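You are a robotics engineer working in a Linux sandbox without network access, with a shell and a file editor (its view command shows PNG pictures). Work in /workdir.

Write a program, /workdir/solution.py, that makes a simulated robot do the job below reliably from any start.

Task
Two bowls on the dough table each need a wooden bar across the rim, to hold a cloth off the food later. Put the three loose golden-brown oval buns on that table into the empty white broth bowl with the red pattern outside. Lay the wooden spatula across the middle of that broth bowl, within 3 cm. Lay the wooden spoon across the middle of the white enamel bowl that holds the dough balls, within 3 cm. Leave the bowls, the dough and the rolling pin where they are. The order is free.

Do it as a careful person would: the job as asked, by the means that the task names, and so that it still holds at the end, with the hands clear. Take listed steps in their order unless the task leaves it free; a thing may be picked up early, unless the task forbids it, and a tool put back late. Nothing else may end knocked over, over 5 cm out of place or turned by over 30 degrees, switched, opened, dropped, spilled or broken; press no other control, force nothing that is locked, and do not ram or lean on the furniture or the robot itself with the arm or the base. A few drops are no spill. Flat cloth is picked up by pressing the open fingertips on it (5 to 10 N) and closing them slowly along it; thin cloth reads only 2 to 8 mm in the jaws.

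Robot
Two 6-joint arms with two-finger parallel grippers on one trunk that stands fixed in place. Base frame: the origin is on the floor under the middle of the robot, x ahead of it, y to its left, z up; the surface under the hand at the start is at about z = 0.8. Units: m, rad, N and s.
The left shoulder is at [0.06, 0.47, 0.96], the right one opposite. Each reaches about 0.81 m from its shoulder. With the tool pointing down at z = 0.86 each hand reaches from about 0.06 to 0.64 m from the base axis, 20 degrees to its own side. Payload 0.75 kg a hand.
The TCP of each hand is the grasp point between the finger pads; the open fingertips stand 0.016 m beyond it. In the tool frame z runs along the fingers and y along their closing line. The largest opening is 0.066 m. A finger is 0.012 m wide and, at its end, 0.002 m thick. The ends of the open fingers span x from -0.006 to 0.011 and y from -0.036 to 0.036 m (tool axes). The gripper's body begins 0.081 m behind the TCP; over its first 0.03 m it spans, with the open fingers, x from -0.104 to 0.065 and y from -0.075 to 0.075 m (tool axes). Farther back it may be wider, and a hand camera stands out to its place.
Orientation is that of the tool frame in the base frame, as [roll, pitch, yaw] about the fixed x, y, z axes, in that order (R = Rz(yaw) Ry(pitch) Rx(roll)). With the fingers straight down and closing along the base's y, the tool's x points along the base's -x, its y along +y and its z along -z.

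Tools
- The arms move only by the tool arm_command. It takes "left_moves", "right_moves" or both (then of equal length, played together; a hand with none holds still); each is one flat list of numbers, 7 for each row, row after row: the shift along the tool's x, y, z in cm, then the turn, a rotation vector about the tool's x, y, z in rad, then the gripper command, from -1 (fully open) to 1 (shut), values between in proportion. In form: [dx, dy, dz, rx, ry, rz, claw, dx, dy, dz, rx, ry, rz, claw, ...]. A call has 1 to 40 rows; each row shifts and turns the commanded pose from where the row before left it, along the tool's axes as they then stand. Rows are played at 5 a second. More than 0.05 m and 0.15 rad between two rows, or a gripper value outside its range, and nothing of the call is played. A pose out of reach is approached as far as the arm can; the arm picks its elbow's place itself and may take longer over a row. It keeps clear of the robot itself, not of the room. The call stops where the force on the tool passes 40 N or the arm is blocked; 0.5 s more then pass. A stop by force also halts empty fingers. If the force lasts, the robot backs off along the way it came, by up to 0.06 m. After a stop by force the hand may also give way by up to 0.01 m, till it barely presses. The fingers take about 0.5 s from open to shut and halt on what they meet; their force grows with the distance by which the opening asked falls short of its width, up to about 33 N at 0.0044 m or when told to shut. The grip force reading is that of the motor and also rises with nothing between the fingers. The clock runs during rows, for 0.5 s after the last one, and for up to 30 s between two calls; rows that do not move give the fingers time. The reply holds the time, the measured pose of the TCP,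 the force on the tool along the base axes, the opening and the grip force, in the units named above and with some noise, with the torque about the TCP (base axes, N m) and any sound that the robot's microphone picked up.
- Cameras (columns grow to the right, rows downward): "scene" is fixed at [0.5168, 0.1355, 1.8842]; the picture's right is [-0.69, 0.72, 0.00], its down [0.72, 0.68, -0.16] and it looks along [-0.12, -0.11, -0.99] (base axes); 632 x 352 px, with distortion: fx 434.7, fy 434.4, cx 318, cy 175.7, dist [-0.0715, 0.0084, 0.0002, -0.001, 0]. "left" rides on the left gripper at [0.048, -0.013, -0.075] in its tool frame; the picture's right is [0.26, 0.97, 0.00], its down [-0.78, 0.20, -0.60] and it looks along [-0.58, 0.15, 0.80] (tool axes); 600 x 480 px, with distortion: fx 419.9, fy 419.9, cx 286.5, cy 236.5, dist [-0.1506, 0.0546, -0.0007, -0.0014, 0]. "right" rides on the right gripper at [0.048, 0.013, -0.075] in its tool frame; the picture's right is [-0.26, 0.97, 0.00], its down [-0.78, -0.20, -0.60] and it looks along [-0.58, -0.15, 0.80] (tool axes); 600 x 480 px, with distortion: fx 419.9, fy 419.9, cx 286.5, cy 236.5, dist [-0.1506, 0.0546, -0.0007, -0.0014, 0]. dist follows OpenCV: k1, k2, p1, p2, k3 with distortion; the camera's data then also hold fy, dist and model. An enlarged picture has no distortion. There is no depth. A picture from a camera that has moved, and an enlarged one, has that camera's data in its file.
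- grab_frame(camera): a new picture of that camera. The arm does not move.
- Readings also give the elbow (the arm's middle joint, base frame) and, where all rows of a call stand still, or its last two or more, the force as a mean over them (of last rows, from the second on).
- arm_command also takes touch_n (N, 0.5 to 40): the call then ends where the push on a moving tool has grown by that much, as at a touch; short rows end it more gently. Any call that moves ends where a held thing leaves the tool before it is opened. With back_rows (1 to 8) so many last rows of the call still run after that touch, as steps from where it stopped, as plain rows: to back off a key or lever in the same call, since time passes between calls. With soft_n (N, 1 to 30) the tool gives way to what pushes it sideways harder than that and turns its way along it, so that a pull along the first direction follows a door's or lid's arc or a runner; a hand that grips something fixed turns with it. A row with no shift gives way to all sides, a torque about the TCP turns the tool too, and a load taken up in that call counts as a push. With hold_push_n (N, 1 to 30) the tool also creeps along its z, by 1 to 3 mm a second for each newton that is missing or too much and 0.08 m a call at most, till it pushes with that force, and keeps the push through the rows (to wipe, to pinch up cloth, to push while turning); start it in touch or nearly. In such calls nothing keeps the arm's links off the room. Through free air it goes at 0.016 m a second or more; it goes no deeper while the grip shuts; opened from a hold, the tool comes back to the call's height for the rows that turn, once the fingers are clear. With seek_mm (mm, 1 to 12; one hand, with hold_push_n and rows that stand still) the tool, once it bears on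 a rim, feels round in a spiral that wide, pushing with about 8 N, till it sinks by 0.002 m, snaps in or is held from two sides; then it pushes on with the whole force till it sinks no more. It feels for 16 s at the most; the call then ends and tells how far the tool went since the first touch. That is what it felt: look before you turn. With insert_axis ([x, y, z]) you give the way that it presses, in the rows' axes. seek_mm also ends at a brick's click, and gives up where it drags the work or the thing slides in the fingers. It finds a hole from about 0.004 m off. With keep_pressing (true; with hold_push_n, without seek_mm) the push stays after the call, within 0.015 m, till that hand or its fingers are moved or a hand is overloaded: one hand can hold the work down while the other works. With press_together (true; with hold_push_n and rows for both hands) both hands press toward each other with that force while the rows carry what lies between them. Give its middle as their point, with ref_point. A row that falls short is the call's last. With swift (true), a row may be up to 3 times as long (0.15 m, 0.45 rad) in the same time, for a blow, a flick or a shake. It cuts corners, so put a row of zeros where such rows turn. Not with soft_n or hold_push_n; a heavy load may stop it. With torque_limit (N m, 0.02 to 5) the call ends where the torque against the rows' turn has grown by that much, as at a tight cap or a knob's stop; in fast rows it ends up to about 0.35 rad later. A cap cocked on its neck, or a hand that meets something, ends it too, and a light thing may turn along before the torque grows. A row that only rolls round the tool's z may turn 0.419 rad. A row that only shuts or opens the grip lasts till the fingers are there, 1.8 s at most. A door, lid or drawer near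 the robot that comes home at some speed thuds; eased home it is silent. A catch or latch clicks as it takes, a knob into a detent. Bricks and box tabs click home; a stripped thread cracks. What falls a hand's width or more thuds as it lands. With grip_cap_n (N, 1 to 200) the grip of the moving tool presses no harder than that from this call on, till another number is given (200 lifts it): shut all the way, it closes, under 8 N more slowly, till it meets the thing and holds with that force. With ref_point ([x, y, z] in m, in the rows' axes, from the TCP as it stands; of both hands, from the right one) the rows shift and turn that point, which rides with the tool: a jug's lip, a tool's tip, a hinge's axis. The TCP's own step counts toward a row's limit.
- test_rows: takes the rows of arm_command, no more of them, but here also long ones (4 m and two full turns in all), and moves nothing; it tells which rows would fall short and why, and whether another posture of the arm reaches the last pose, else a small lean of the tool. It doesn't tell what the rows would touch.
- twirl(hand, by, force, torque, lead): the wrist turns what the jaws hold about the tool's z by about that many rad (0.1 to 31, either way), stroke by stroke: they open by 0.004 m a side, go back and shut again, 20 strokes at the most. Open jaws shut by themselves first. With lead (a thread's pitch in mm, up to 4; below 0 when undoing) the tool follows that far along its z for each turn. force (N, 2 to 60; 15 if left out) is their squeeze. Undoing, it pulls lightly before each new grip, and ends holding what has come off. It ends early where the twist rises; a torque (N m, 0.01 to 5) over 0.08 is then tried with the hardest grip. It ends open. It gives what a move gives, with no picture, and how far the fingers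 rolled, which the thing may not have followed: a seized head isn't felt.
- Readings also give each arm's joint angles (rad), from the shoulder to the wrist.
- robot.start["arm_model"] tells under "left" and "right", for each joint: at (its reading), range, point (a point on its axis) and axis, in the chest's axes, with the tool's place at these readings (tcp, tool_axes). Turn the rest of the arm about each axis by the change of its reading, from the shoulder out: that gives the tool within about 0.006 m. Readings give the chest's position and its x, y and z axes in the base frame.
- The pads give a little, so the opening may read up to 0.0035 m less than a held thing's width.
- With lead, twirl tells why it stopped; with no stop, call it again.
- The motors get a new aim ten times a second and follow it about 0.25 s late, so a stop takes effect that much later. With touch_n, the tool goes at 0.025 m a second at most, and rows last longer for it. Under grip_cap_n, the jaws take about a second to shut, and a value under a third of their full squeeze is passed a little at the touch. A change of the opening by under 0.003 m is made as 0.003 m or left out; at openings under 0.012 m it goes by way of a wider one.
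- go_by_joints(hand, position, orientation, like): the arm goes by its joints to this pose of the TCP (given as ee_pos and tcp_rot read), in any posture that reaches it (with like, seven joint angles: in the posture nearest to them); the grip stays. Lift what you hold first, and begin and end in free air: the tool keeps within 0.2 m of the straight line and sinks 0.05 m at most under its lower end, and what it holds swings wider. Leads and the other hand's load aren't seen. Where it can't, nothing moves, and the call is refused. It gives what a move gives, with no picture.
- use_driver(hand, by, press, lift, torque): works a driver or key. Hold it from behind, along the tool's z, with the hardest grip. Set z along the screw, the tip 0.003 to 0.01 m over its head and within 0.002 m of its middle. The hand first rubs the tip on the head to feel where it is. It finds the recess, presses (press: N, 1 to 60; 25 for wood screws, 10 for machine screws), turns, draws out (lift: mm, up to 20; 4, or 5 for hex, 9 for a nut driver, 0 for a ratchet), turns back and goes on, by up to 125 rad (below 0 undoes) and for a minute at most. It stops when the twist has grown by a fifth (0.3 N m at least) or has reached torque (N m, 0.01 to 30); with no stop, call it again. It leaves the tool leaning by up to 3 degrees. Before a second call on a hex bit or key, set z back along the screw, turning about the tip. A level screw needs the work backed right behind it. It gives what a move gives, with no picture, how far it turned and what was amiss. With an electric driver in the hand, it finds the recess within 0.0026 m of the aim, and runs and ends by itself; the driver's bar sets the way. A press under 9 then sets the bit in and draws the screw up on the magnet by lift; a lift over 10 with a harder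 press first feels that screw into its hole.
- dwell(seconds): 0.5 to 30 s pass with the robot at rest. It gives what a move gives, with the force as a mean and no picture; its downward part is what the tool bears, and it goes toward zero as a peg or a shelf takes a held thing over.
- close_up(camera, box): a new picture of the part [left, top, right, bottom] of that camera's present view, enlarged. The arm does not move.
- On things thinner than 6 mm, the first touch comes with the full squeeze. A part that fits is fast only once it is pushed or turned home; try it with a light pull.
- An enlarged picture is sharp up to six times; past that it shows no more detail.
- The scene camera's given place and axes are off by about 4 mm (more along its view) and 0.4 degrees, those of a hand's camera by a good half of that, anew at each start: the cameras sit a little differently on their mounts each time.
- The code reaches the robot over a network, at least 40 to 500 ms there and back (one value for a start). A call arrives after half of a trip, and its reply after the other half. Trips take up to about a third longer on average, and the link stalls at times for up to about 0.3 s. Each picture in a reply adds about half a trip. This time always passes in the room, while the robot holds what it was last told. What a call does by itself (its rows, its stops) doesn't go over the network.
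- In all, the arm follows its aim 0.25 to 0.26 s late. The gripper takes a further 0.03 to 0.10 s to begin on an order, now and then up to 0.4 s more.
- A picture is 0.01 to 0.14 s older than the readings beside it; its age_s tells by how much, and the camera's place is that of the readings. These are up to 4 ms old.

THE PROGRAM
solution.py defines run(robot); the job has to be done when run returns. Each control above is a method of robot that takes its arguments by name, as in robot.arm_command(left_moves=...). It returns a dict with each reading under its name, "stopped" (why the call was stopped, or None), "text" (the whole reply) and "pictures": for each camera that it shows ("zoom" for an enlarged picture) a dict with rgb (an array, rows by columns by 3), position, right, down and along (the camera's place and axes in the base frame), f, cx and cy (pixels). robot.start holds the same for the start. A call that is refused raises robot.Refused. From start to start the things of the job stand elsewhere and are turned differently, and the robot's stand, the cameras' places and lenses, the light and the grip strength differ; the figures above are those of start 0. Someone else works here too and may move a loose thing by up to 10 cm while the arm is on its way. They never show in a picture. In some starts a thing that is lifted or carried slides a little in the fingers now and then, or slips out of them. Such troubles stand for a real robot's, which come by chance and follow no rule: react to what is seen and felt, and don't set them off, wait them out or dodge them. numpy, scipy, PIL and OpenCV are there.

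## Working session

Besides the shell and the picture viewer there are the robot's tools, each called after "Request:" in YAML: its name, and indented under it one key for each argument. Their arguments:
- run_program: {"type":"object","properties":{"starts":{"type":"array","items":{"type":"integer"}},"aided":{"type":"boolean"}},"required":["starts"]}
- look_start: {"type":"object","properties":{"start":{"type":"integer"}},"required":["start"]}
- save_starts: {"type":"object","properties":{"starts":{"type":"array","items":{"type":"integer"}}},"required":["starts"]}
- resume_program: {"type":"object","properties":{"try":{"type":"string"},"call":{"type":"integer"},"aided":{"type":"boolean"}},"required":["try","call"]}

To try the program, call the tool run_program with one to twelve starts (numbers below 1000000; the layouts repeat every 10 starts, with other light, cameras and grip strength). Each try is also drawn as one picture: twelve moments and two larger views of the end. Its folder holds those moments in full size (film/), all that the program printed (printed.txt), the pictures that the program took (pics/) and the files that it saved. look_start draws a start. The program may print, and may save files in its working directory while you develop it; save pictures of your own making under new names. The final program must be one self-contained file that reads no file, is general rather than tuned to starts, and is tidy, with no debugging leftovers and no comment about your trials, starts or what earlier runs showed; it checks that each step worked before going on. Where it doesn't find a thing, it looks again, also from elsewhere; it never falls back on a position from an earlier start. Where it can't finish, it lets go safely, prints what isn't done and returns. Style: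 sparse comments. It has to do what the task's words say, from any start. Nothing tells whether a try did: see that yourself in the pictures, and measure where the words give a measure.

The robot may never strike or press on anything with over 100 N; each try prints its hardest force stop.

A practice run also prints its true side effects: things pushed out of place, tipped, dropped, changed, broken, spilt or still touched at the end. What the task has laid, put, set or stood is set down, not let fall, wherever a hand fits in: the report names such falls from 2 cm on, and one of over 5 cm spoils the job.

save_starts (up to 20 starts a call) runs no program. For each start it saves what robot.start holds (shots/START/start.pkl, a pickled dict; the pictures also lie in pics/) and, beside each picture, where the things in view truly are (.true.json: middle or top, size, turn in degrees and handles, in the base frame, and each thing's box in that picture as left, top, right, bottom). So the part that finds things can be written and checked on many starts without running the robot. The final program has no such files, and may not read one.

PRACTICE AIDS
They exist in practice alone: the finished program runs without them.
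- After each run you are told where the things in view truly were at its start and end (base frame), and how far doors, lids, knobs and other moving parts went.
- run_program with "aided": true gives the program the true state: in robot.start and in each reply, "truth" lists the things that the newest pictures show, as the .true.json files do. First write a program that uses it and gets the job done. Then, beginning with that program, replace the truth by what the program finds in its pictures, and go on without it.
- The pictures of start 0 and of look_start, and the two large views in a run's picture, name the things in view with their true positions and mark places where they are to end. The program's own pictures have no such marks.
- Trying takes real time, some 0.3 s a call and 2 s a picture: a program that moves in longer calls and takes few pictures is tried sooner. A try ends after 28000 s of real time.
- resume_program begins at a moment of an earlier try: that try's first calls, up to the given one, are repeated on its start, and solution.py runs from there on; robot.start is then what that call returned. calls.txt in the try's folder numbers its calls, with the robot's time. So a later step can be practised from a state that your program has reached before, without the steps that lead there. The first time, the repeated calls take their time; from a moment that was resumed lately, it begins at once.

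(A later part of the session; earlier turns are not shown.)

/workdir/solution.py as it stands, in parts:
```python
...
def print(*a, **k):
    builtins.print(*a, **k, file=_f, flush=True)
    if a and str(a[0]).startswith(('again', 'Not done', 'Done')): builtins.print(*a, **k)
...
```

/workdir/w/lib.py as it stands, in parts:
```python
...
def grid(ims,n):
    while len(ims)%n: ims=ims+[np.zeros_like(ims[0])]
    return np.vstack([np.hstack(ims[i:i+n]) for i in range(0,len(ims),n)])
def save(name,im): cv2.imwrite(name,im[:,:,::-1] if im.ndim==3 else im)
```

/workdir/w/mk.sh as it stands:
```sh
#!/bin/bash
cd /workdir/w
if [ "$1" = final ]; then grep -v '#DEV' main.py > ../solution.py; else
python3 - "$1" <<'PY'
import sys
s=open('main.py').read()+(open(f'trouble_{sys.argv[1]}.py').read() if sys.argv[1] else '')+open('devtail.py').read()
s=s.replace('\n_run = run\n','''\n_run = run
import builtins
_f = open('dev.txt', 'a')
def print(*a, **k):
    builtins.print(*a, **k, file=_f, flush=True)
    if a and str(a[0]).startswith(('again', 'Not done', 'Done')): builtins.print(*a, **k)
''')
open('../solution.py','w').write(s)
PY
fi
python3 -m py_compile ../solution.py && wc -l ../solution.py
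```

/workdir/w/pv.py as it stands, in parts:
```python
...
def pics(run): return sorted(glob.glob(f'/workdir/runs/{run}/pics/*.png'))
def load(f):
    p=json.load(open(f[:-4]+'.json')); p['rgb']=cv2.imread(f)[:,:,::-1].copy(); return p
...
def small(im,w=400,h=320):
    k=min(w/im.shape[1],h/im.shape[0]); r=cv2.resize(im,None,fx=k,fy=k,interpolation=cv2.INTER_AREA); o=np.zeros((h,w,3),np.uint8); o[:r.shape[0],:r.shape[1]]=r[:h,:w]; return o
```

```bash
cd /workdir/w && awk '/^bar spoon/{c++} c>=1' ../runs/030_start1013/dev.txt | cut -c1-200 | head -40; cp main.py main_v16.py; ./mk.sh final; cp ../solution.py final_v16.py; awk 'length>120' ../solution.py | wc -l; grep -c DEV ../solution.py; diff final_v15.py final_v16.py
```

```text
bar spoon [ 0.4792 -0.3226  0.806   0.      0.      2.0294]
bar plan right 4.438852925529381 [  40. -140.]
  #20 t=290.6 r n=25 d=283 [ 0.4322 -0.2315  0.9368] F [-11.5, -12.7, -1.4] w 0.045 0.1  
  #21 t=292.4 r n=6 d=78 [ 0.4512 -0.2606  0.8715] F [0.6, 2.1, 5.3] w 0.045 0.0  
  #22 grab_frame right
sight handle [ 0.451  -0.3173  0.806 ] 0.394021 guess [ 0.4722 -0.3082  0.806 ] offset [0. 0. 0.]
  #23 t=293.9 r n=3 d=46 [ 0.437  -0.2928  0.8329] F [6.7, 7.6, -1.6] w 0.045 0.1  
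  #24 grab_frame right
sight handle [ 0.457  -0.3148  0.806 ] 0.4809752 guess [ 0.451  -0.3173  0.806 ] offset [0. 0. 0.]
  #25 t=295.4 r n=3 d=25 [ 0.454  -0.3115  0.8297] F [6.0, 6.9, -3.1] w 0.045 0.1  
  #26 t=296.2 r n=1 d=3 [ 0.4552 -0.3112  0.8299] F [5.9, 6.3, -0.6] w 0.045 0.0  
  #27 t=297.1 r n=1 d=3 [ 0.4559 -0.3109  0.8292] F [5.2, 4.9, 1.6] w 0.045 0.0  
  #28 t=297.9 r n=1 d=3 [ 0.4562 -0.3107  0.829 ] F [1.9, 2.6, 2.7] w 0.045 0.0  
  #29 t=298.7 r n=1 d=3 [ 0.4574 -0.3102  0.8285] F [1.0, 1.7, 5.8] w 0.045 0.1  
  #30 t=299.6 r n=1 d=4 [ 0.4576 -0.3098  0.8247] F [0.5, 2.8, 5.0] w 0.045 0.0  
  #31 t=300.4 r n=1 d=4 [ 0.4577 -0.31    0.8228] F [0.1, 3.2, 8.5] w 0.0453 1.1  
  #32 t=301.3 r n=1 d=4 [ 0.458  -0.3099  0.8228] F [-1.5, 1.4, 15.6] w 0.0456 1.9  
  #33 t=302.1 r n=1 d=3 [ 0.458  -0.3098  0.8227] F [-3.8, 0.8, 12.2] w 0.0456 1.6  
  #34 t=302.9 r n=1 d=3 [ 0.4578 -0.3098  0.8226] F [-2.0, 0.6, 7.7] w 0.0453 1.2  
  #35 t=303.8 r n=1 d=3 [ 0.4575 -0.3099  0.8226] F [0.2, 1.1, 2.9] w 0.0447 0.2  
lowered None [0.0026 0.0006 0.0062]
  #36 t=305.6 r n=5 d=0 [ 0.4569 -0.3112  0.8219] F [1.6, 2.0, 2.8] w 0.0096 33.6 {'grip_cap_n': 200} 
aside [0. 0. 0.]
  #37 t=308.1 r n=9 d=128 [ 0.455  -0.3119  0.9348] F [2.3, 0.5, -9.1] w 0.0096 32.8  
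  #38 t=313.1 r n=22 d=279 [ 0.5728 -0.0137  0.9505] F [-20.9, -17.7, -2.3] w 0.0096 33.0  
  #39 t=314.1 r n=2 d=31 [ 0.5745 -0.0123  0.9246] F [-2.1, -1.7, 4.0] w 0.0096 33.4  
  #40 t=315.0 r n=1 d=5 [ 0.5736 -0.0138  0.9161] F [4.7, 5.0, 4.8] w 0.0096 33.4  
  #41 close_up scene
      TRUTH wooden spoon [0.596, 0.018, 0.916] -141.0 tilt 6 [0.893, 0.939]
bowl check [ 0.5873 -0.0043  0.87  ] 0.86997694 old [ 0.5873 -0.0043  0.87  ] 0.86997694
held spoon expected [ 0.5893 -0.0026  0.9002 -2.4435] near [ 0.6009  0.0246 -2.4368] 0.79547006 far [ 0.6028  0.0262 -2.4368] 0.79547006
  #42 t=317.6 r n=4 d=32 [ 0.5579 -0.0441  0.8882] F [17.5, 15.3, -4.9] w 0.0096 32.9  
  #43 t=318.5 r n=1 d=3 [ 0.5582 -0.0446  0.8885] F [9.9, 9.7, -4.7] w 0.0096 33.0  
  #44 t=319.3 r n=1 d=3 [ 0.5591 -0.0443  0.889 ] F [13.7, 13.5, -2.7] w 0.0096 32.8  
  #45 t=320.2 r n=1 d=3 [ 0.5593 -0.0442  0.889 ] F [10.9, 9.1, -2.3] w 0.0096 32.9  
  #46 t=321.0 r n=1 d=3 [ 0.5595 -0.0439  0.8883] F [12.2, 12.0, 0.3] w 0.0096 33.2  
  #47 t=321.9 r n=1 d=3 [ 0.56   -0.0435  0.8887] F [10.4, 10.5, 0.9] w 0.0096 33.3  
  #48 t=322.7 r n=1 d=3 [ 0.5597 -0.0439  0.8879] F [2.8, 2.3, -3.1] w 0.0096 32.6  
lowered True [-0.     -0.0011 -0.004 ]
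  #49 grab_frame right
876 ../solution.py
0
0
30c30,31
< GRASP = 0.028  # from a utensil's middle toward its head
---
> NECK = 0.07  # from a utensil's middle toward its head
> GRASP = {"spatula": 0.028, "spoon": 0.016}  # likewise
41a43
> EASY_TWIST, FULL_TWIST = 1.7, 2.2  # of the wrist
251,252c253,254
< def support(view, name, poses, gap):
<     """For each pose, the share of the thing's outline that edges bear out."""
---
> def edges(view, name, poses, gap):
>     """For each pose and point of the thing's outline, how clear the edge is, and its credit where it may be hidden."""
257,258c259,265
<     credit = view.sample(view.credit, inner)
<     return np.where(credit > 0.25, np.maximum(credit, 0.5), np.nan_to_num(edge)).mean(1)
---
>     return np.nan_to_num(edge), view.sample(view.credit, inner)
> 
> 
> def support(view, name, poses, gap):
>     """For each pose, the share of the thing's outline that edges bear out."""
>     edge, credit = edges(view, name, poses, gap)
>     return np.where(credit > 0.25, np.maximum(credit, 0.5), edge).mean(1)
272a280,290
> def slid_to_end(view, name, pose, reach=0.046):
>     """A utensil's pose, slid lengthwise where its head is hidden, till the handle ends where its edges do."""
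>     offsets, slides = outline(name)[0][:, 0], np.linspace(-reach, reach, 37)
>     poses = np.array([np.r_[point, pose[3:]] for point in along(pose, slides)])
>     edge, credit = edges(view, name, poses, 0.002)
>     counted = (offsets + slides[:, None] < 2 * reach - HALF_LENGTH) & (credit < 0.25)
>     gain = ((edge - 0.35) * counted).sum(1) - 30 * abs(slides)
>     head_seen = edge[len(slides) // 2, offsets > NECK].mean() > 0.35
>     return pose if head_seen or gain.max() < 2 else poses[gain.argmax()]
> 
> 
375c393
<         if stretch > FULL_REACH or twist > 1.7 or apart(wrists, self.shoulder).min() < 0.15:
---
>         if stretch > FULL_REACH or twist > FULL_TWIST or apart(wrists, self.shoulder).min() < 0.15:
377c395
<         return 50 * max(stretch - EASY_REACH, 0)
---
>         return 50 * max(stretch - EASY_REACH, 0) + 10 * max(twist - EASY_TWIST, 0)
487c505
<         self.bowls, self.utensils, self.attempts = {}, {}, []
---
>         self.bowls, self.utensils, self.grasps, self.attempts = {}, {}, dict(GRASP), []
739c757
<         bowl, grasp = self.bowls[BOWL_OF[name]], along(pose, GRASP)
---
>         bowl, grasp = self.bowls[BOWL_OF[name]], along(pose, self.grasps[name])
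758c776
<                     strain = hand.strain(lay_axes, along(goal, GRASP) + 0.04 * UP - 0.011 * lay_axes[:, 2])
---
>                     strain = hand.strain(lay_axes, along(goal, self.grasps[name]) + 0.04 * UP - 0.011 * lay_axes[:, 2])
770c788
<         hand, axes, way, grasp = plan.hand, plan.axes, plan.axes[:, 2], along(pose, GRASP)
---
>         hand, axes, way, grasp = plan.hand, plan.axes, plan.axes[:, 2], along(pose, self.grasps[name])
778c796
<         hand.sink(point + 0.014 * UP, axes, 0.06)
---
>         hand.sink(point + 0.018 * UP, axes, 0.06)
780c798,802
<         hand.take(200, 0.004, 0.02)
---
>         hand.take(200, 0.004, OPEN)
>         if not 0.007 < hand.width < 0.0125:
>             hand.release(0.03)
>             self.grasps[name] = max(self.grasps[name] - 0.015, -0.015)
>             raise Retry("the fingers caught the head, not the handle")
782c804
<         aside = self.way_clear(grasp + (outline(name)[0] - [GRASP, 0, 0]) @ frame(pose).T, 0.022)
---
>         aside = self.way_clear(grasp + (outline(name)[0] - [self.grasps[name], 0, 0]) @ frame(pose).T, 0.022)
792c814
<         axes, point = spin @ plan.axes, along(plan.goal, GRASP) + spin @ held
---
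>         axes, point = spin @ plan.axes, along(plan.goal, self.grasps[name]) + spin @ held
798,802c820,823
<         near, near_share = fit(view, name, expected, 0.009, 0.03, 0.1)
<         far, far_share = fit(view, name, expected, 0.09, 0.03, 0.1)
<         seen, share = (far, far_share) if far_share > near_share + 0.04 else (near, near_share)
<         if share > 0.53:
<             point = point + (expected - seen)[:3]
---
>         near, far = (fit(view, name, expected, length, 0.036, 0.1) for length in (0.009, 0.09))
>         seen, share = far if far[1] > near[1] + 0.02 else near
>         if share > 0.48:
>             point = point + (expected - slid_to_end(view, name, seen))[:3]
```

Request:
run_program:
  starts: [1103,1100,1101,1102,1113,1104,1105,1106,1107,1108,1109,1123]
  aided: false

```text
start 1103: the program ran to its end; ended at 293 s after 210 calls; force stops 0; side effects: none; picture: runs/031_start1103/film.png
truly, at the start (base frame, m): baursak middle [0.389, 0.261, 0.814], turned 155.0 degrees; broth bowl middle [0.54, 0.21, 0.836], turned 7.0 degrees; baursak middle [0.355, 0.03, 0.814], turned 6.0 degrees; baursak middle [0.403, 0.139, 0.814], turned 35.0 degrees; wooden spoon middle [0.45, -0.283, 0.808], turned -180.0 degrees; enamel bowl middle [0.58, -0.01, 0.835], turned 90.0 degrees; wooden spatula middle [0.486, 0.455, 0.806], turned -180.0 degrees; chilled dough ball middle [0.537, -0.035, 0.821], turned 90.0 degrees; chilled dough ball middle [0.58, 0.025, 0.82], turned 90.0 degrees; rolling pin middle [0.675, 0.29, 0.824], turned -90.0 degrees; chilled dough ball middle [0.623, -0.035, 0.822], turned 90.0 degrees
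truly, at the end (base frame, m): baursak middle [0.548, 0.193, 0.823], turned 145.0 degrees; broth bowl middle [0.537, 0.21, 0.836], turned 5.0 degrees; baursak middle [0.545, 0.235, 0.825], turned 75.0 degrees; baursak middle [0.511, 0.218, 0.829], turned -31.0 degrees; wooden spoon middle [0.574, -0.012, 0.878], turned -140.0 degrees; enamel bowl middle [0.58, -0.01, 0.835], turned 90.0 degrees; wooden spatula middle [0.55, 0.207, 0.877], turned 179.0 degrees
truly, parts that move: rusk mill crank turns from 0 (shut) to 360 (open) degrees: 0 at the start, 0 to 0 on the way, 0 at the end; wafer iron switch turns from -12 (shut) to 12 (open) degrees: -12 at the start, -12 to -12 on the way, -12 at the end; dough roller crank turns from 0 (shut) to 360 (open) degrees: -0 at the start, -0 to -0 on the way, -0 at the end
again: the handle is not where it was
Done.

start 1100: the program ran to its end; ended at 273 s after 217 calls; force stops 0; side effects: none; picture: runs/031_start1100/film.png
truly, at the start (base frame, m): baursak middle [0.321, 0.209, 0.814], turned -10.0 degrees; broth bowl middle [0.5, 0.16, 0.836], turned 90.0 degrees; baursak middle [0.366, 0.0, 0.814], turned -35.0 degrees; baursak middle [0.373, 0.066, 0.814], turned 1.0 degrees; wooden spoon middle [0.444, -0.303, 0.808], turned -180.0 degrees; enamel bowl middle [0.53, -0.06, 0.835], turned 90.0 degrees; wooden spatula middle [0.412, 0.32, 0.806], turned -180.0 degrees; chilled dough ball middle [0.487, -0.085, 0.821], turned 90.0 degrees; rolling pin middle [0.625, 0.24, 0.824], turned -90.0 degrees; chilled dough ball middle [0.53, -0.025, 0.82], turned 90.0 degrees; chilled dough ball middle [0.573, -0.085, 0.822], turned 90.0 degrees; rusk middle [0.66, 0.502, 0.813], turned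 0.0 degrees; saucer middle [0.66, 0.53, 0.809], turned -90.0 degrees
truly, at the end (base frame, m): baursak middle [0.516, 0.153, 0.822], turned -11.0 degrees; broth bowl middle [0.5, 0.16, 0.836], turned 90.0 degrees; baursak middle [0.474, 0.143, 0.831], turned 33.0 degrees; baursak middle [0.484, 0.182, 0.825], turned 52.0 degrees; wooden spoon middle [0.531, -0.057, 0.878], turned -164.0 degrees; enamel bowl middle [0.53, -0.06, 0.835], turned 90.0 degrees; wooden spatula middle [0.507, 0.159, 0.877], turned -180.0 degrees
truly, parts that move: dough roller crank turns from 0 (shut) to 360 (open) degrees: -0 at the start, -0 to -0 on the way, -0 at the end; wafer iron switch turns from -12 (shut) to 12 (open) degrees: -12 at the start, -12 to -12 on the way, -12 at the end
again: the handle is not where it was
Done.

start 1101: the program ran to its end; ended at 243 s after 213 calls; force stops 0; side effects: none; picture: runs/031_start1101/film.png
truly, at the start (base frame, m): baursak middle [0.349, 0.148, 0.814], turned 155.0 degrees; broth bowl middle [0.519, 0.222, 0.836], turned 170.0 degrees; baursak middle [0.422, -0.046, 0.814], turned -31.0 degrees; baursak middle [0.381, 0.065, 0.814], turned -121.0 degrees; wooden spoon middle [0.442, -0.259, 0.808], turned 180.0 degrees; enamel bowl middle [0.58, -0.06, 0.835], turned 90.0 degrees; wooden spatula middle [0.438, 0.415, 0.806], turned -180.0 degrees; chilled dough ball middle [0.537, -0.085, 0.821], turned 90.0 degrees; rolling pin middle [0.675, 0.24, 0.824], turned -90.0 degrees; chilled dough ball middle [0.58, -0.025, 0.82], turned 90.0 degrees; chilled dough ball middle [0.623, -0.085, 0.822], turned 90.0 degrees; rusk middle [0.71, 0.501, 0.813], turned 0.0 degrees; rusk middle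 [0.685, 0.544, 0.813], turned -120.0 degrees
truly, at the end (base frame, m): baursak middle [0.523, 0.218, 0.822], turned 141.0 degrees; broth bowl middle [0.519, 0.222, 0.836], turned 170.0 degrees; baursak middle [0.541, 0.245, 0.837], turned 58.0 degrees; baursak middle [0.49, 0.24, 0.837], turned -39.0 degrees; wooden spoon middle [0.582, -0.059, 0.878], turned -167.0 degrees; enamel bowl middle [0.58, -0.06, 0.835], turned 90.0 degrees; wooden spatula middle [0.523, 0.22, 0.877], turned -180.0 degrees
truly, parts that move: rusk mill crank turns from 0 (shut) to 360 (open) degrees: 0 at the start, 0 to 0 on the way, 0 at the end; wafer iron switch turns from -12 (shut) to 12 (open) degrees: -12 at the start, -12 to -12 on the way, -12 at the end; dough roller crank turns from 0 (shut) to 360 (open) degrees: -0 at the start, -0 to -0 on the way, -0 at the end
Done.

start 1102: the program ran to its end; ended at 270 s after 203 calls; force stops 0; side effects: none; picture: runs/031_start1102/film.png
truly, at the start (base frame, m): baursak middle [0.335, 0.154, 0.814], turned 95.0 degrees; broth bowl middle [0.493, 0.142, 0.836], turned 179.0 degrees; baursak middle [0.312, -0.144, 0.814], turned 69.0 degrees; baursak middle [0.338, 0.057, 0.814], turned 4.0 degrees; wooden spoon middle [0.45, -0.353, 0.808], turned -180.0 degrees; enamel bowl middle [0.53, -0.06, 0.835], turned 90.0 degrees; wooden spatula middle [0.422, 0.313, 0.806], turned -180.0 degrees; chilled dough ball middle [0.487, -0.085, 0.821], turned 90.0 degrees; chilled dough ball middle [0.53, -0.025, 0.82], turned 90.0 degrees; chilled dough ball middle [0.573, -0.085, 0.822], turned 90.0 degrees; rolling pin middle [0.625, 0.24, 0.824], turned -90.0 degrees
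truly, at the end (base frame, m): baursak middle [0.51, 0.135, 0.822], turned 113.0 degrees; broth bowl middle [0.494, 0.143, 0.836], turned 179.0 degrees; baursak middle [0.473, 0.119, 0.829], turned -171.0 degrees; baursak middle [0.477, 0.159, 0.824], turned 63.0 degrees; wooden spoon middle [0.53, -0.06, 0.878], turned -165.0 degrees; enamel bowl middle [0.53, -0.06, 0.835], turned 90.0 degrees; wooden spatula middle [0.501, 0.141, 0.877], turned 179.0 degrees
truly, parts that move: rusk mill crank turns from 0 (shut) to 360 (open) degrees: 0 at the start, 0 to 0 on the way, 0 at the end; dough roller crank turns from 0 (shut) to 360 (open) degrees: -0 at the start, -0 to -0 on the way, -0 at the end; wafer iron switch turns from -12 (shut) to 12 (open) degrees: -12 at the start, -12 to -12 on the way, -12 at the end; wafer iron lid turns from 0 (shut) to 100 (open) degrees: -0 at the start, -0 to -0 on the way, -0 at the end
Done.

start 1113: the program ran to its end; ended at 361 s after 291 calls; force stops 0; side effects: none; picture: runs/031_start1113/film.png
truly, at the start (base frame, m): baursak middle [0.389, 0.261, 0.814], turned 155.0 degrees; broth bowl middle [0.54, 0.21, 0.836], turned 7.0 degrees; baursak middle [0.355, 0.03, 0.814], turned 6.0 degrees; baursak middle [0.403, 0.139, 0.814], turned 35.0 degrees; wooden spoon middle [0.45, -0.283, 0.808], turned 180.0 degrees; enamel bowl middle [0.58, -0.01, 0.835], turned 90.0 degrees; wooden spatula middle [0.486, 0.455, 0.806], turned -180.0 degrees; chilled dough ball middle [0.537, -0.035, 0.821], turned 90.0 degrees; rolling pin middle [0.675, 0.29, 0.824], turned -90.0 degrees; chilled dough ball middle [0.58, 0.025, 0.82], turned 90.0 degrees; chilled dough ball middle [0.623, -0.035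, 0.822], turned 90.0 degrees
truly, at the end (base frame, m): baursak middle [0.537, 0.194, 0.822], turned 136.0 degrees; broth bowl middle [0.53, 0.208, 0.836], turned 1.0 degrees; baursak middle [0.543, 0.232, 0.832], turned 65.0 degrees; baursak middle [0.503, 0.224, 0.831], turned -30.0 degrees; wooden spoon middle [0.46, -0.352, 0.808], turned -172.0 degrees; enamel bowl middle [0.58, -0.01, 0.835], turned 90.0 degrees; wooden spatula middle [0.539, 0.203, 0.877], turned 179.0 degrees
truly, parts that move: rusk mill crank turns from 0 (shut) to 360 (open) degrees: 0 at the start, 0 to 0 on the way, 0 at the end
again: the handle is not where it was
again: the handle is not where it was
again: the handle is not where it was
again: the handle is not where it was
again: the handle is not where it was
again: the handle is not where it was
again: the handle is not where it was
again: the handle is not where it was
again: the handle is not where it was
again: the handle is not where it was
again: the handle is not where it was
Not done: spoon

start 1104: the program ran to its end; ended at 259 s after 199 calls; force stops 0; side effects: none; picture: runs/031_start1104/film.png
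truly, at the start (base frame, m): baursak middle [0.405, 0.182, 0.814], turned -14.0 degrees; broth bowl middle [0.55, 0.11, 0.836], turned 90.0 degrees; baursak middle [0.34, 0.049, 0.814], turned 90.0 degrees; baursak middle [0.357, 0.115, 0.814], turned -172.0 degrees; wooden spoon middle [0.587, -0.39, 0.808], turned 180.0 degrees; enamel bowl middle [0.58, -0.11, 0.835], turned 90.0 degrees; wooden spatula middle [0.47, 0.311, 0.806], turned -180.0 degrees; chilled dough ball middle [0.537, -0.135, 0.821], turned 90.0 degrees; rolling pin middle [0.675, 0.19, 0.824], turned -90.0 degrees; chilled dough ball middle [0.58, -0.075, 0.82], turned 90.0 degrees; chilled dough ball middle [0.623, -0.135, 0.822], turned 90.0 degrees
truly, at the end (base frame, m): baursak middle [0.555, 0.095, 0.822], turned -72.0 degrees; broth bowl middle [0.542, 0.109, 0.836], turned 88.0 degrees; baursak middle [0.521, 0.09, 0.831], turned 133.0 degrees; baursak middle [0.526, 0.129, 0.825], turned 86.0 degrees; wooden spoon middle [0.582, -0.111, 0.878], turned -170.0 degrees; enamel bowl middle [0.58, -0.11, 0.835], turned 90.0 degrees; wooden spatula middle [0.544, 0.109, 0.877], turned 172.0 degrees
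truly, parts that move: rusk mill crank turns from 0 (shut) to 360 (open) degrees: 0 at the start, 0 to 0 on the way, 0 at the end; wafer iron switch turns from -12 (shut) to 12 (open) degrees: -12 at the start, -12 to -12 on the way, -12 at the end; wafer iron lid turns from 0 (shut) to 100 (open) degrees: -0 at the start, -0 to -0 on the way, -0 at the end; dough roller crank turns from 0 (shut) to 360 (open) degrees: -0 at the start, -0 to -0 on the way, -0 at the end
Done.

start 1105: the program ran to its end; ended at 262 s after 206 calls; force stops 0; side effects: none; picture: runs/031_start1105/film.png
truly, at the start (base frame, m): baursak middle [0.328, 0.182, 0.814], turned -44.0 degrees; broth bowl middle [0.499, 0.172, 0.836], turned -175.0 degrees; baursak middle [0.325, -0.095, 0.814], turned -96.0 degrees; baursak middle [0.351, 0.102, 0.814], turned -27.0 degrees; wooden spoon middle [0.438, -0.248, 0.808], turned -180.0 degrees; enamel bowl middle [0.53, -0.06, 0.835], turned 90.0 degrees; wooden spatula middle [0.44, 0.332, 0.806], turned -180.0 degrees; chilled dough ball middle [0.487, -0.085, 0.821], turned 90.0 degrees; chilled dough ball middle [0.53, -0.025, 0.82], turned 90.0 degrees; chilled dough ball middle [0.573, -0.085, 0.822], turned 90.0 degrees
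truly, at the end (base frame, m): baursak middle [0.522, 0.165, 0.825], turned -31.0 degrees; broth bowl middle [0.499, 0.172, 0.836], turned -175.0 degrees; baursak middle [0.48, 0.157, 0.827], turned 18.0 degrees; baursak middle [0.483, 0.194, 0.825], turned -9.0 degrees; wooden spoon middle [0.53, -0.056, 0.878], turned -159.0 degrees; enamel bowl middle [0.53, -0.06, 0.835], turned 90.0 degrees; wooden spatula middle [0.504, 0.171, 0.877], turned 180.0 degrees
truly, parts that move: rusk mill crank turns from 0 (shut) to 360 (open) degrees: 0 at the start, 0 to 0 on the way, 0 at the end; wafer iron switch turns from -12 (shut) to 12 (open) degrees: -12 at the start, -12 to -12 on the way, -12 at the end; dough roller crank turns from 0 (shut) to 360 (open) degrees: -0 at the start, -0 to -0 on the way, -0 at the end
Done.

start 1106: the program ran to its end; ended at 240 s after 216 calls; force stops 0; side effects: none; picture: runs/031_start1106/film.png
truly, at the start (base frame, m): baursak middle [0.323, 0.166, 0.814], turned -169.0 degrees; broth bowl middle [0.5, 0.11, 0.836], turned 90.0 degrees; baursak middle [0.311, -0.054, 0.814], turned 3.0 degrees; baursak middle [0.347, 0.04, 0.814], turned -88.0 degrees; wooden spoon middle [0.412, -0.298, 0.808], turned -180.0 degrees; enamel bowl middle [0.53, -0.11, 0.835], turned 90.0 degrees; wooden spatula middle [0.42, 0.316, 0.806], turned -180.0 degrees; chilled dough ball middle [0.487, -0.135, 0.821], turned 90.0 degrees; chilled dough ball middle [0.53, -0.075, 0.82], turned 90.0 degrees; rolling pin middle [0.625, 0.19, 0.824], turned -90.0 degrees; chilled dough ball middle [0.573, -0.135, 0.822], turned 90.0 degrees
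truly, at the end (base frame, m): baursak middle [0.513, 0.093, 0.823], turned 158.0 degrees; broth bowl middle [0.5, 0.11, 0.836], turned 90.0 degrees; baursak middle [0.505, 0.135, 0.825], turned -68.0 degrees; baursak middle [0.473, 0.117, 0.827], turned -43.0 degrees; wooden spoon middle [0.531, -0.113, 0.878], turned -173.0 degrees; enamel bowl middle [0.53, -0.11, 0.835], turned 90.0 degrees; wooden spatula middle [0.507, 0.109, 0.877], turned 180.0 degrees
truly, parts that move: rusk mill crank turns from 0 (shut) to 360 (open) degrees: 0 at the start, 0 to 0 on the way, 0 at the end; wafer iron switch turns from -12 (shut) to 12 (open) degrees: -12 at the start, -12 to -12 on the way, -12 at the end; dough roller crank turns from 0 (shut) to 360 (open) degrees: -0 at the start, -0 to -0 on the way, -0 at the end
Done.

start 1107: the program ran to its end; ended at 276 s after 216 calls; force stops 0; side effects: none; picture: runs/031_start1107/film.png
truly, at the start (base frame, m): baursak middle [0.369, 0.216, 0.814], turned -79.0 degrees; broth bowl middle [0.542, 0.209, 0.836], turned 180.0 degrees; baursak middle [0.417, -0.049, 0.814], turned -139.0 degrees; baursak middle [0.392, 0.141, 0.814], turned 166.0 degrees; wooden spoon middle [0.445, -0.211, 0.808], turned 180.0 degrees; enamel bowl middle [0.58, -0.01, 0.835], turned 90.0 degrees; wooden spatula middle [0.435, 0.413, 0.806], turned -180.0 degrees; chilled dough ball middle [0.537, -0.035, 0.821], turned 90.0 degrees; chilled dough ball middle [0.58, 0.025, 0.82], turned 90.0 degrees; chilled dough ball middle [0.623, -0.035, 0.822], turned 90.0 degrees; rolling pin middle [0.675, 0.29, 0.824], turned -90.0 degrees
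truly, at the end (base frame, m): baursak middle [0.555, 0.201, 0.822], turned -52.0 degrees; broth bowl middle [0.54, 0.209, 0.836], turned 179.0 degrees; baursak middle [0.544, 0.239, 0.827], turned 164.0 degrees; baursak middle [0.514, 0.212, 0.825], turned -154.0 degrees; wooden spoon middle [0.584, -0.004, 0.878], turned -147.0 degrees; enamel bowl middle [0.58, -0.01, 0.835], turned 90.0 degrees; wooden spatula middle [0.544, 0.213, 0.877], turned -179.0 degrees
truly, parts that move: rusk mill crank turns from 0 (shut) to 360 (open) degrees: 0 at the start, 0 to 0 on the way, 0 at the end; dough roller crank turns from 0 (shut) to 360 (open) degrees: -0 at the start, -0 to -0 on the way, -0 at the end; wafer iron switch turns from -12 (shut) to 12 (open) degrees: -12 at the start, -12 to -12 on the way, -12 at the end
again: the handle is not where it was
Done.

start 1108: the program ran to its end; ended at 309 s after 210 calls; force stops 0; side effects: none; picture: runs/031_start1108/film.png
truly, at the start (base frame, m): baursak middle [0.35, 0.146, 0.814], turned 5.0 degrees; broth bowl middle [0.55, 0.21, 0.836], turned 90.0 degrees; baursak middle [0.43, -0.014, 0.814], turned -85.0 degrees; baursak middle [0.427, 0.255, 0.814], turned 84.0 degrees; wooden spoon middle [0.48, -0.307, 0.808], turned 180.0 degrees; enamel bowl middle [0.58, -0.01, 0.835], turned 90.0 degrees; wooden spatula middle [0.444, 0.331, 0.806], turned -180.0 degrees; chilled dough ball middle [0.537, -0.035, 0.821], turned 90.0 degrees; chilled dough ball middle [0.58, 0.025, 0.82], turned 90.0 degrees; rolling pin middle [0.675, 0.29, 0.824], turned -90.0 degrees; chilled dough ball middle [0.623, -0.035, 0.822], turned 90.0 degrees
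truly, at the end (base frame, m): baursak middle [0.527, 0.21, 0.825], turned 29.0 degrees; broth bowl middle [0.551, 0.211, 0.836], turned 90.0 degrees; baursak middle [0.554, 0.186, 0.83], turned -159.0 degrees; baursak middle [0.569, 0.221, 0.822], turned 97.0 degrees; wooden spoon middle [0.582, -0.005, 0.878], turned -144.0 degrees; enamel bowl middle [0.58, -0.01, 0.835], turned 90.0 degrees; wooden spatula middle [0.558, 0.216, 0.877], turned 175.0 degrees
truly, parts that move: dough roller crank turns from 0 (shut) to 360 (open) degrees: -0 at the start, -0 to -0 on the way, -0 at the end; wafer iron switch turns from -12 (shut) to 12 (open) degrees: -12 at the start, -12 to -12 on the way, -12 at the end
Done.

start 1109: the program ran to its end; ended at 247 s after 206 calls; force stops 0; side effects: none; picture: runs/031_start1109/film.png
truly, at the start (base frame, m): baursak middle [0.411, 0.176, 0.814], turned 42.0 degrees; broth bowl middle [0.55, 0.16, 0.836], turned 90.0 degrees; baursak middle [0.416, -0.1, 0.814], turned -54.0 degrees; baursak middle [0.403, 0.086, 0.814], turned 151.0 degrees; wooden spoon middle [0.475, -0.229, 0.808], turned -180.0 degrees; enamel bowl middle [0.58, -0.06, 0.835], turned 90.0 degrees; wooden spatula middle [0.46, 0.407, 0.806], turned -180.0 degrees; chilled dough ball middle [0.537, -0.085, 0.821], turned 90.0 degrees; chilled dough ball middle [0.58, -0.025, 0.82], turned 90.0 degrees; rolling pin middle [0.675, 0.24, 0.824], turned -90.0 degrees; chilled dough ball middle [0.623, -0.085, 0.822], turned 90.0 degrees
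truly, at the end (base frame, m): baursak middle [0.564, 0.153, 0.822], turned -16.0 degrees; broth bowl middle [0.548, 0.161, 0.836], turned 90.0 degrees; baursak middle [0.52, 0.157, 0.83], turned -8.0 degrees; baursak middle [0.545, 0.189, 0.828], turned 86.0 degrees; wooden spoon middle [0.585, -0.056, 0.878], turned -157.0 degrees; enamel bowl middle [0.58, -0.06, 0.835], turned 90.0 degrees; wooden spatula middle [0.553, 0.16, 0.877], turned 178.0 degrees
truly, parts that move: dough roller crank turns from 0 (shut) to 360 (open) degrees: -0 at the start, -0 to -0 on the way, -0 at the end; wafer iron switch turns from -12 (shut) to 12 (open) degrees: -12 at the start, -12 to -12 on the way, -12 at the end
Done.

start 1123: the program ran to its end; ended at 296 s after 212 calls; force stops 0; side effects: none; picture: runs/031_start1123/film.png
truly, at the start (base frame, m): baursak middle [0.389, 0.261, 0.814], turned 155.0 degrees; broth bowl middle [0.54, 0.21, 0.836], turned 7.0 degrees; baursak middle [0.355, 0.03, 0.814], turned 6.0 degrees; baursak middle [0.403, 0.139, 0.814], turned 35.0 degrees; wooden spoon middle [0.45, -0.283, 0.808], turned 180.0 degrees; enamel bowl middle [0.58, -0.01, 0.835], turned 90.0 degrees; wooden spatula middle [0.486, 0.455, 0.806], turned -180.0 degrees; chilled dough ball middle [0.537, -0.035, 0.821], turned 90.0 degrees; chilled dough ball middle [0.58, 0.025, 0.82], turned 90.0 degrees; chilled dough ball middle [0.623, -0.035, 0.822], turned 90.0 degrees
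truly, at the end (base frame, m): baursak middle [0.547, 0.194, 0.822], turned 146.0 degrees; broth bowl middle [0.539, 0.21, 0.836], turned 7.0 degrees; baursak middle [0.551, 0.235, 0.829], turned 63.0 degrees; baursak middle [0.513, 0.224, 0.826], turned -16.0 degrees; wooden spoon middle [0.575, -0.017, 0.878], turned -145.0 degrees; enamel bowl middle [0.58, -0.01, 0.835], turned 90.0 degrees; wooden spatula middle [0.546, 0.205, 0.877], turned -176.0 degrees
truly, parts that move: rusk mill crank turns from 0 (shut) to 360 (open) degrees: 0 at the start, 0 to 0 on the way, 0 at the end; wafer iron switch turns from -12 (shut) to 12 (open) degrees: -12 at the start, -12 to -12 on the way, -12 at the end; dough roller crank turns from 0 (shut) to 360 (open) degrees: -0 at the start, -0 to -0 on the way, -0 at the end
again: the handle is not where it was
Done.
```

```bash
cd /workdir/w && python3 - <<'E'
from pv import *
F=pics('031_start1113'); i=[k for k,f in enumerate(F) if f.endswith('right.png')][1:]
print([f[-14:] for f in F[i[0]-6:]])
sel=[F[i[0]-5]]+[F[k] for k in i[:7]]
for f in sel: p=load(f); print(f[-14:],p['position'],p['along'])
save('v2.png',grid([small(load(f)['rgb'],480,384) for f in sel],4))
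E
```

```text
['s/164_left.png', 's/166_left.png', 's/183_zoom.png', '/205_scene.png', 's/206_zoom.png', 's/207_zoom.png', '/210_right.png', '/214_scene.png', 's/215_zoom.png', 's/216_zoom.png', '/219_right.png', '/222_right.png', '/226_scene.png', 's/227_zoom.png', 's/228_zoom.png', '/231_right.png', '/234_right.png', '/238_scene.png', 's/239_zoom.png', 's/240_zoom.png', '/243_right.png', '/245_right.png', '/249_scene.png', 's/250_zoom.png', 's/251_zoom.png', '/254_right.png', '/256_right.png', '/260_scene.png', 's/261_zoom.png', 's/262_zoom.png', '/265_right.png', '/268_right.png', '/272_scene.png', 's/273_zoom.png', 's/274_zoom.png', '/277_right.png', '/279_right.png', '/282_scene.png', 's/283_zoom.png', 's/284_zoom.png', '/287_right.png', '/289_right.png', '/292_scene.png', 's/293_zoom.png', 's/294_zoom.png', '/297_right.png', '/299_right.png', '/302_scene.png', 's/303_zoom.png', 's/304_zoom.png', '/307_right.png', '/310_right.png', '/313_scene.png', 's/314_zoom.png', 's/315_zoom.png', '/318_right.png', '/320_right.png', '/323_scene.png', 's/324_zoom.png', 's/325_zoom.png']
s/166_left.png [0.4063, 0.4371, 0.9237] [0.5777, 0.1553, -0.8013]
/210_right.png [0.2902, -0.2591, 0.8944] [0.9578, -0.1523, -0.2435]
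/219_right.png [0.295, -0.3509, 0.8927] [0.9701, -0.0157, -0.2423]
/222_right.png [0.3218, -0.3832, 0.8663] [0.9688, -0.0197, -0.247]
/231_right.png [0.296, -0.3512, 0.8927] [0.9692, -0.019, -0.2455]
/234_right.png [0.3227, -0.3838, 0.8667] [0.9692, -0.0137, -0.2462]
/243_right.png [0.2935, -0.3476, 0.8917] [0.9696, -0.0191, -0.2441]
/245_right.png [0.32, -0.3857, 0.8654] [0.9676, -0.0168, -0.2522]
```

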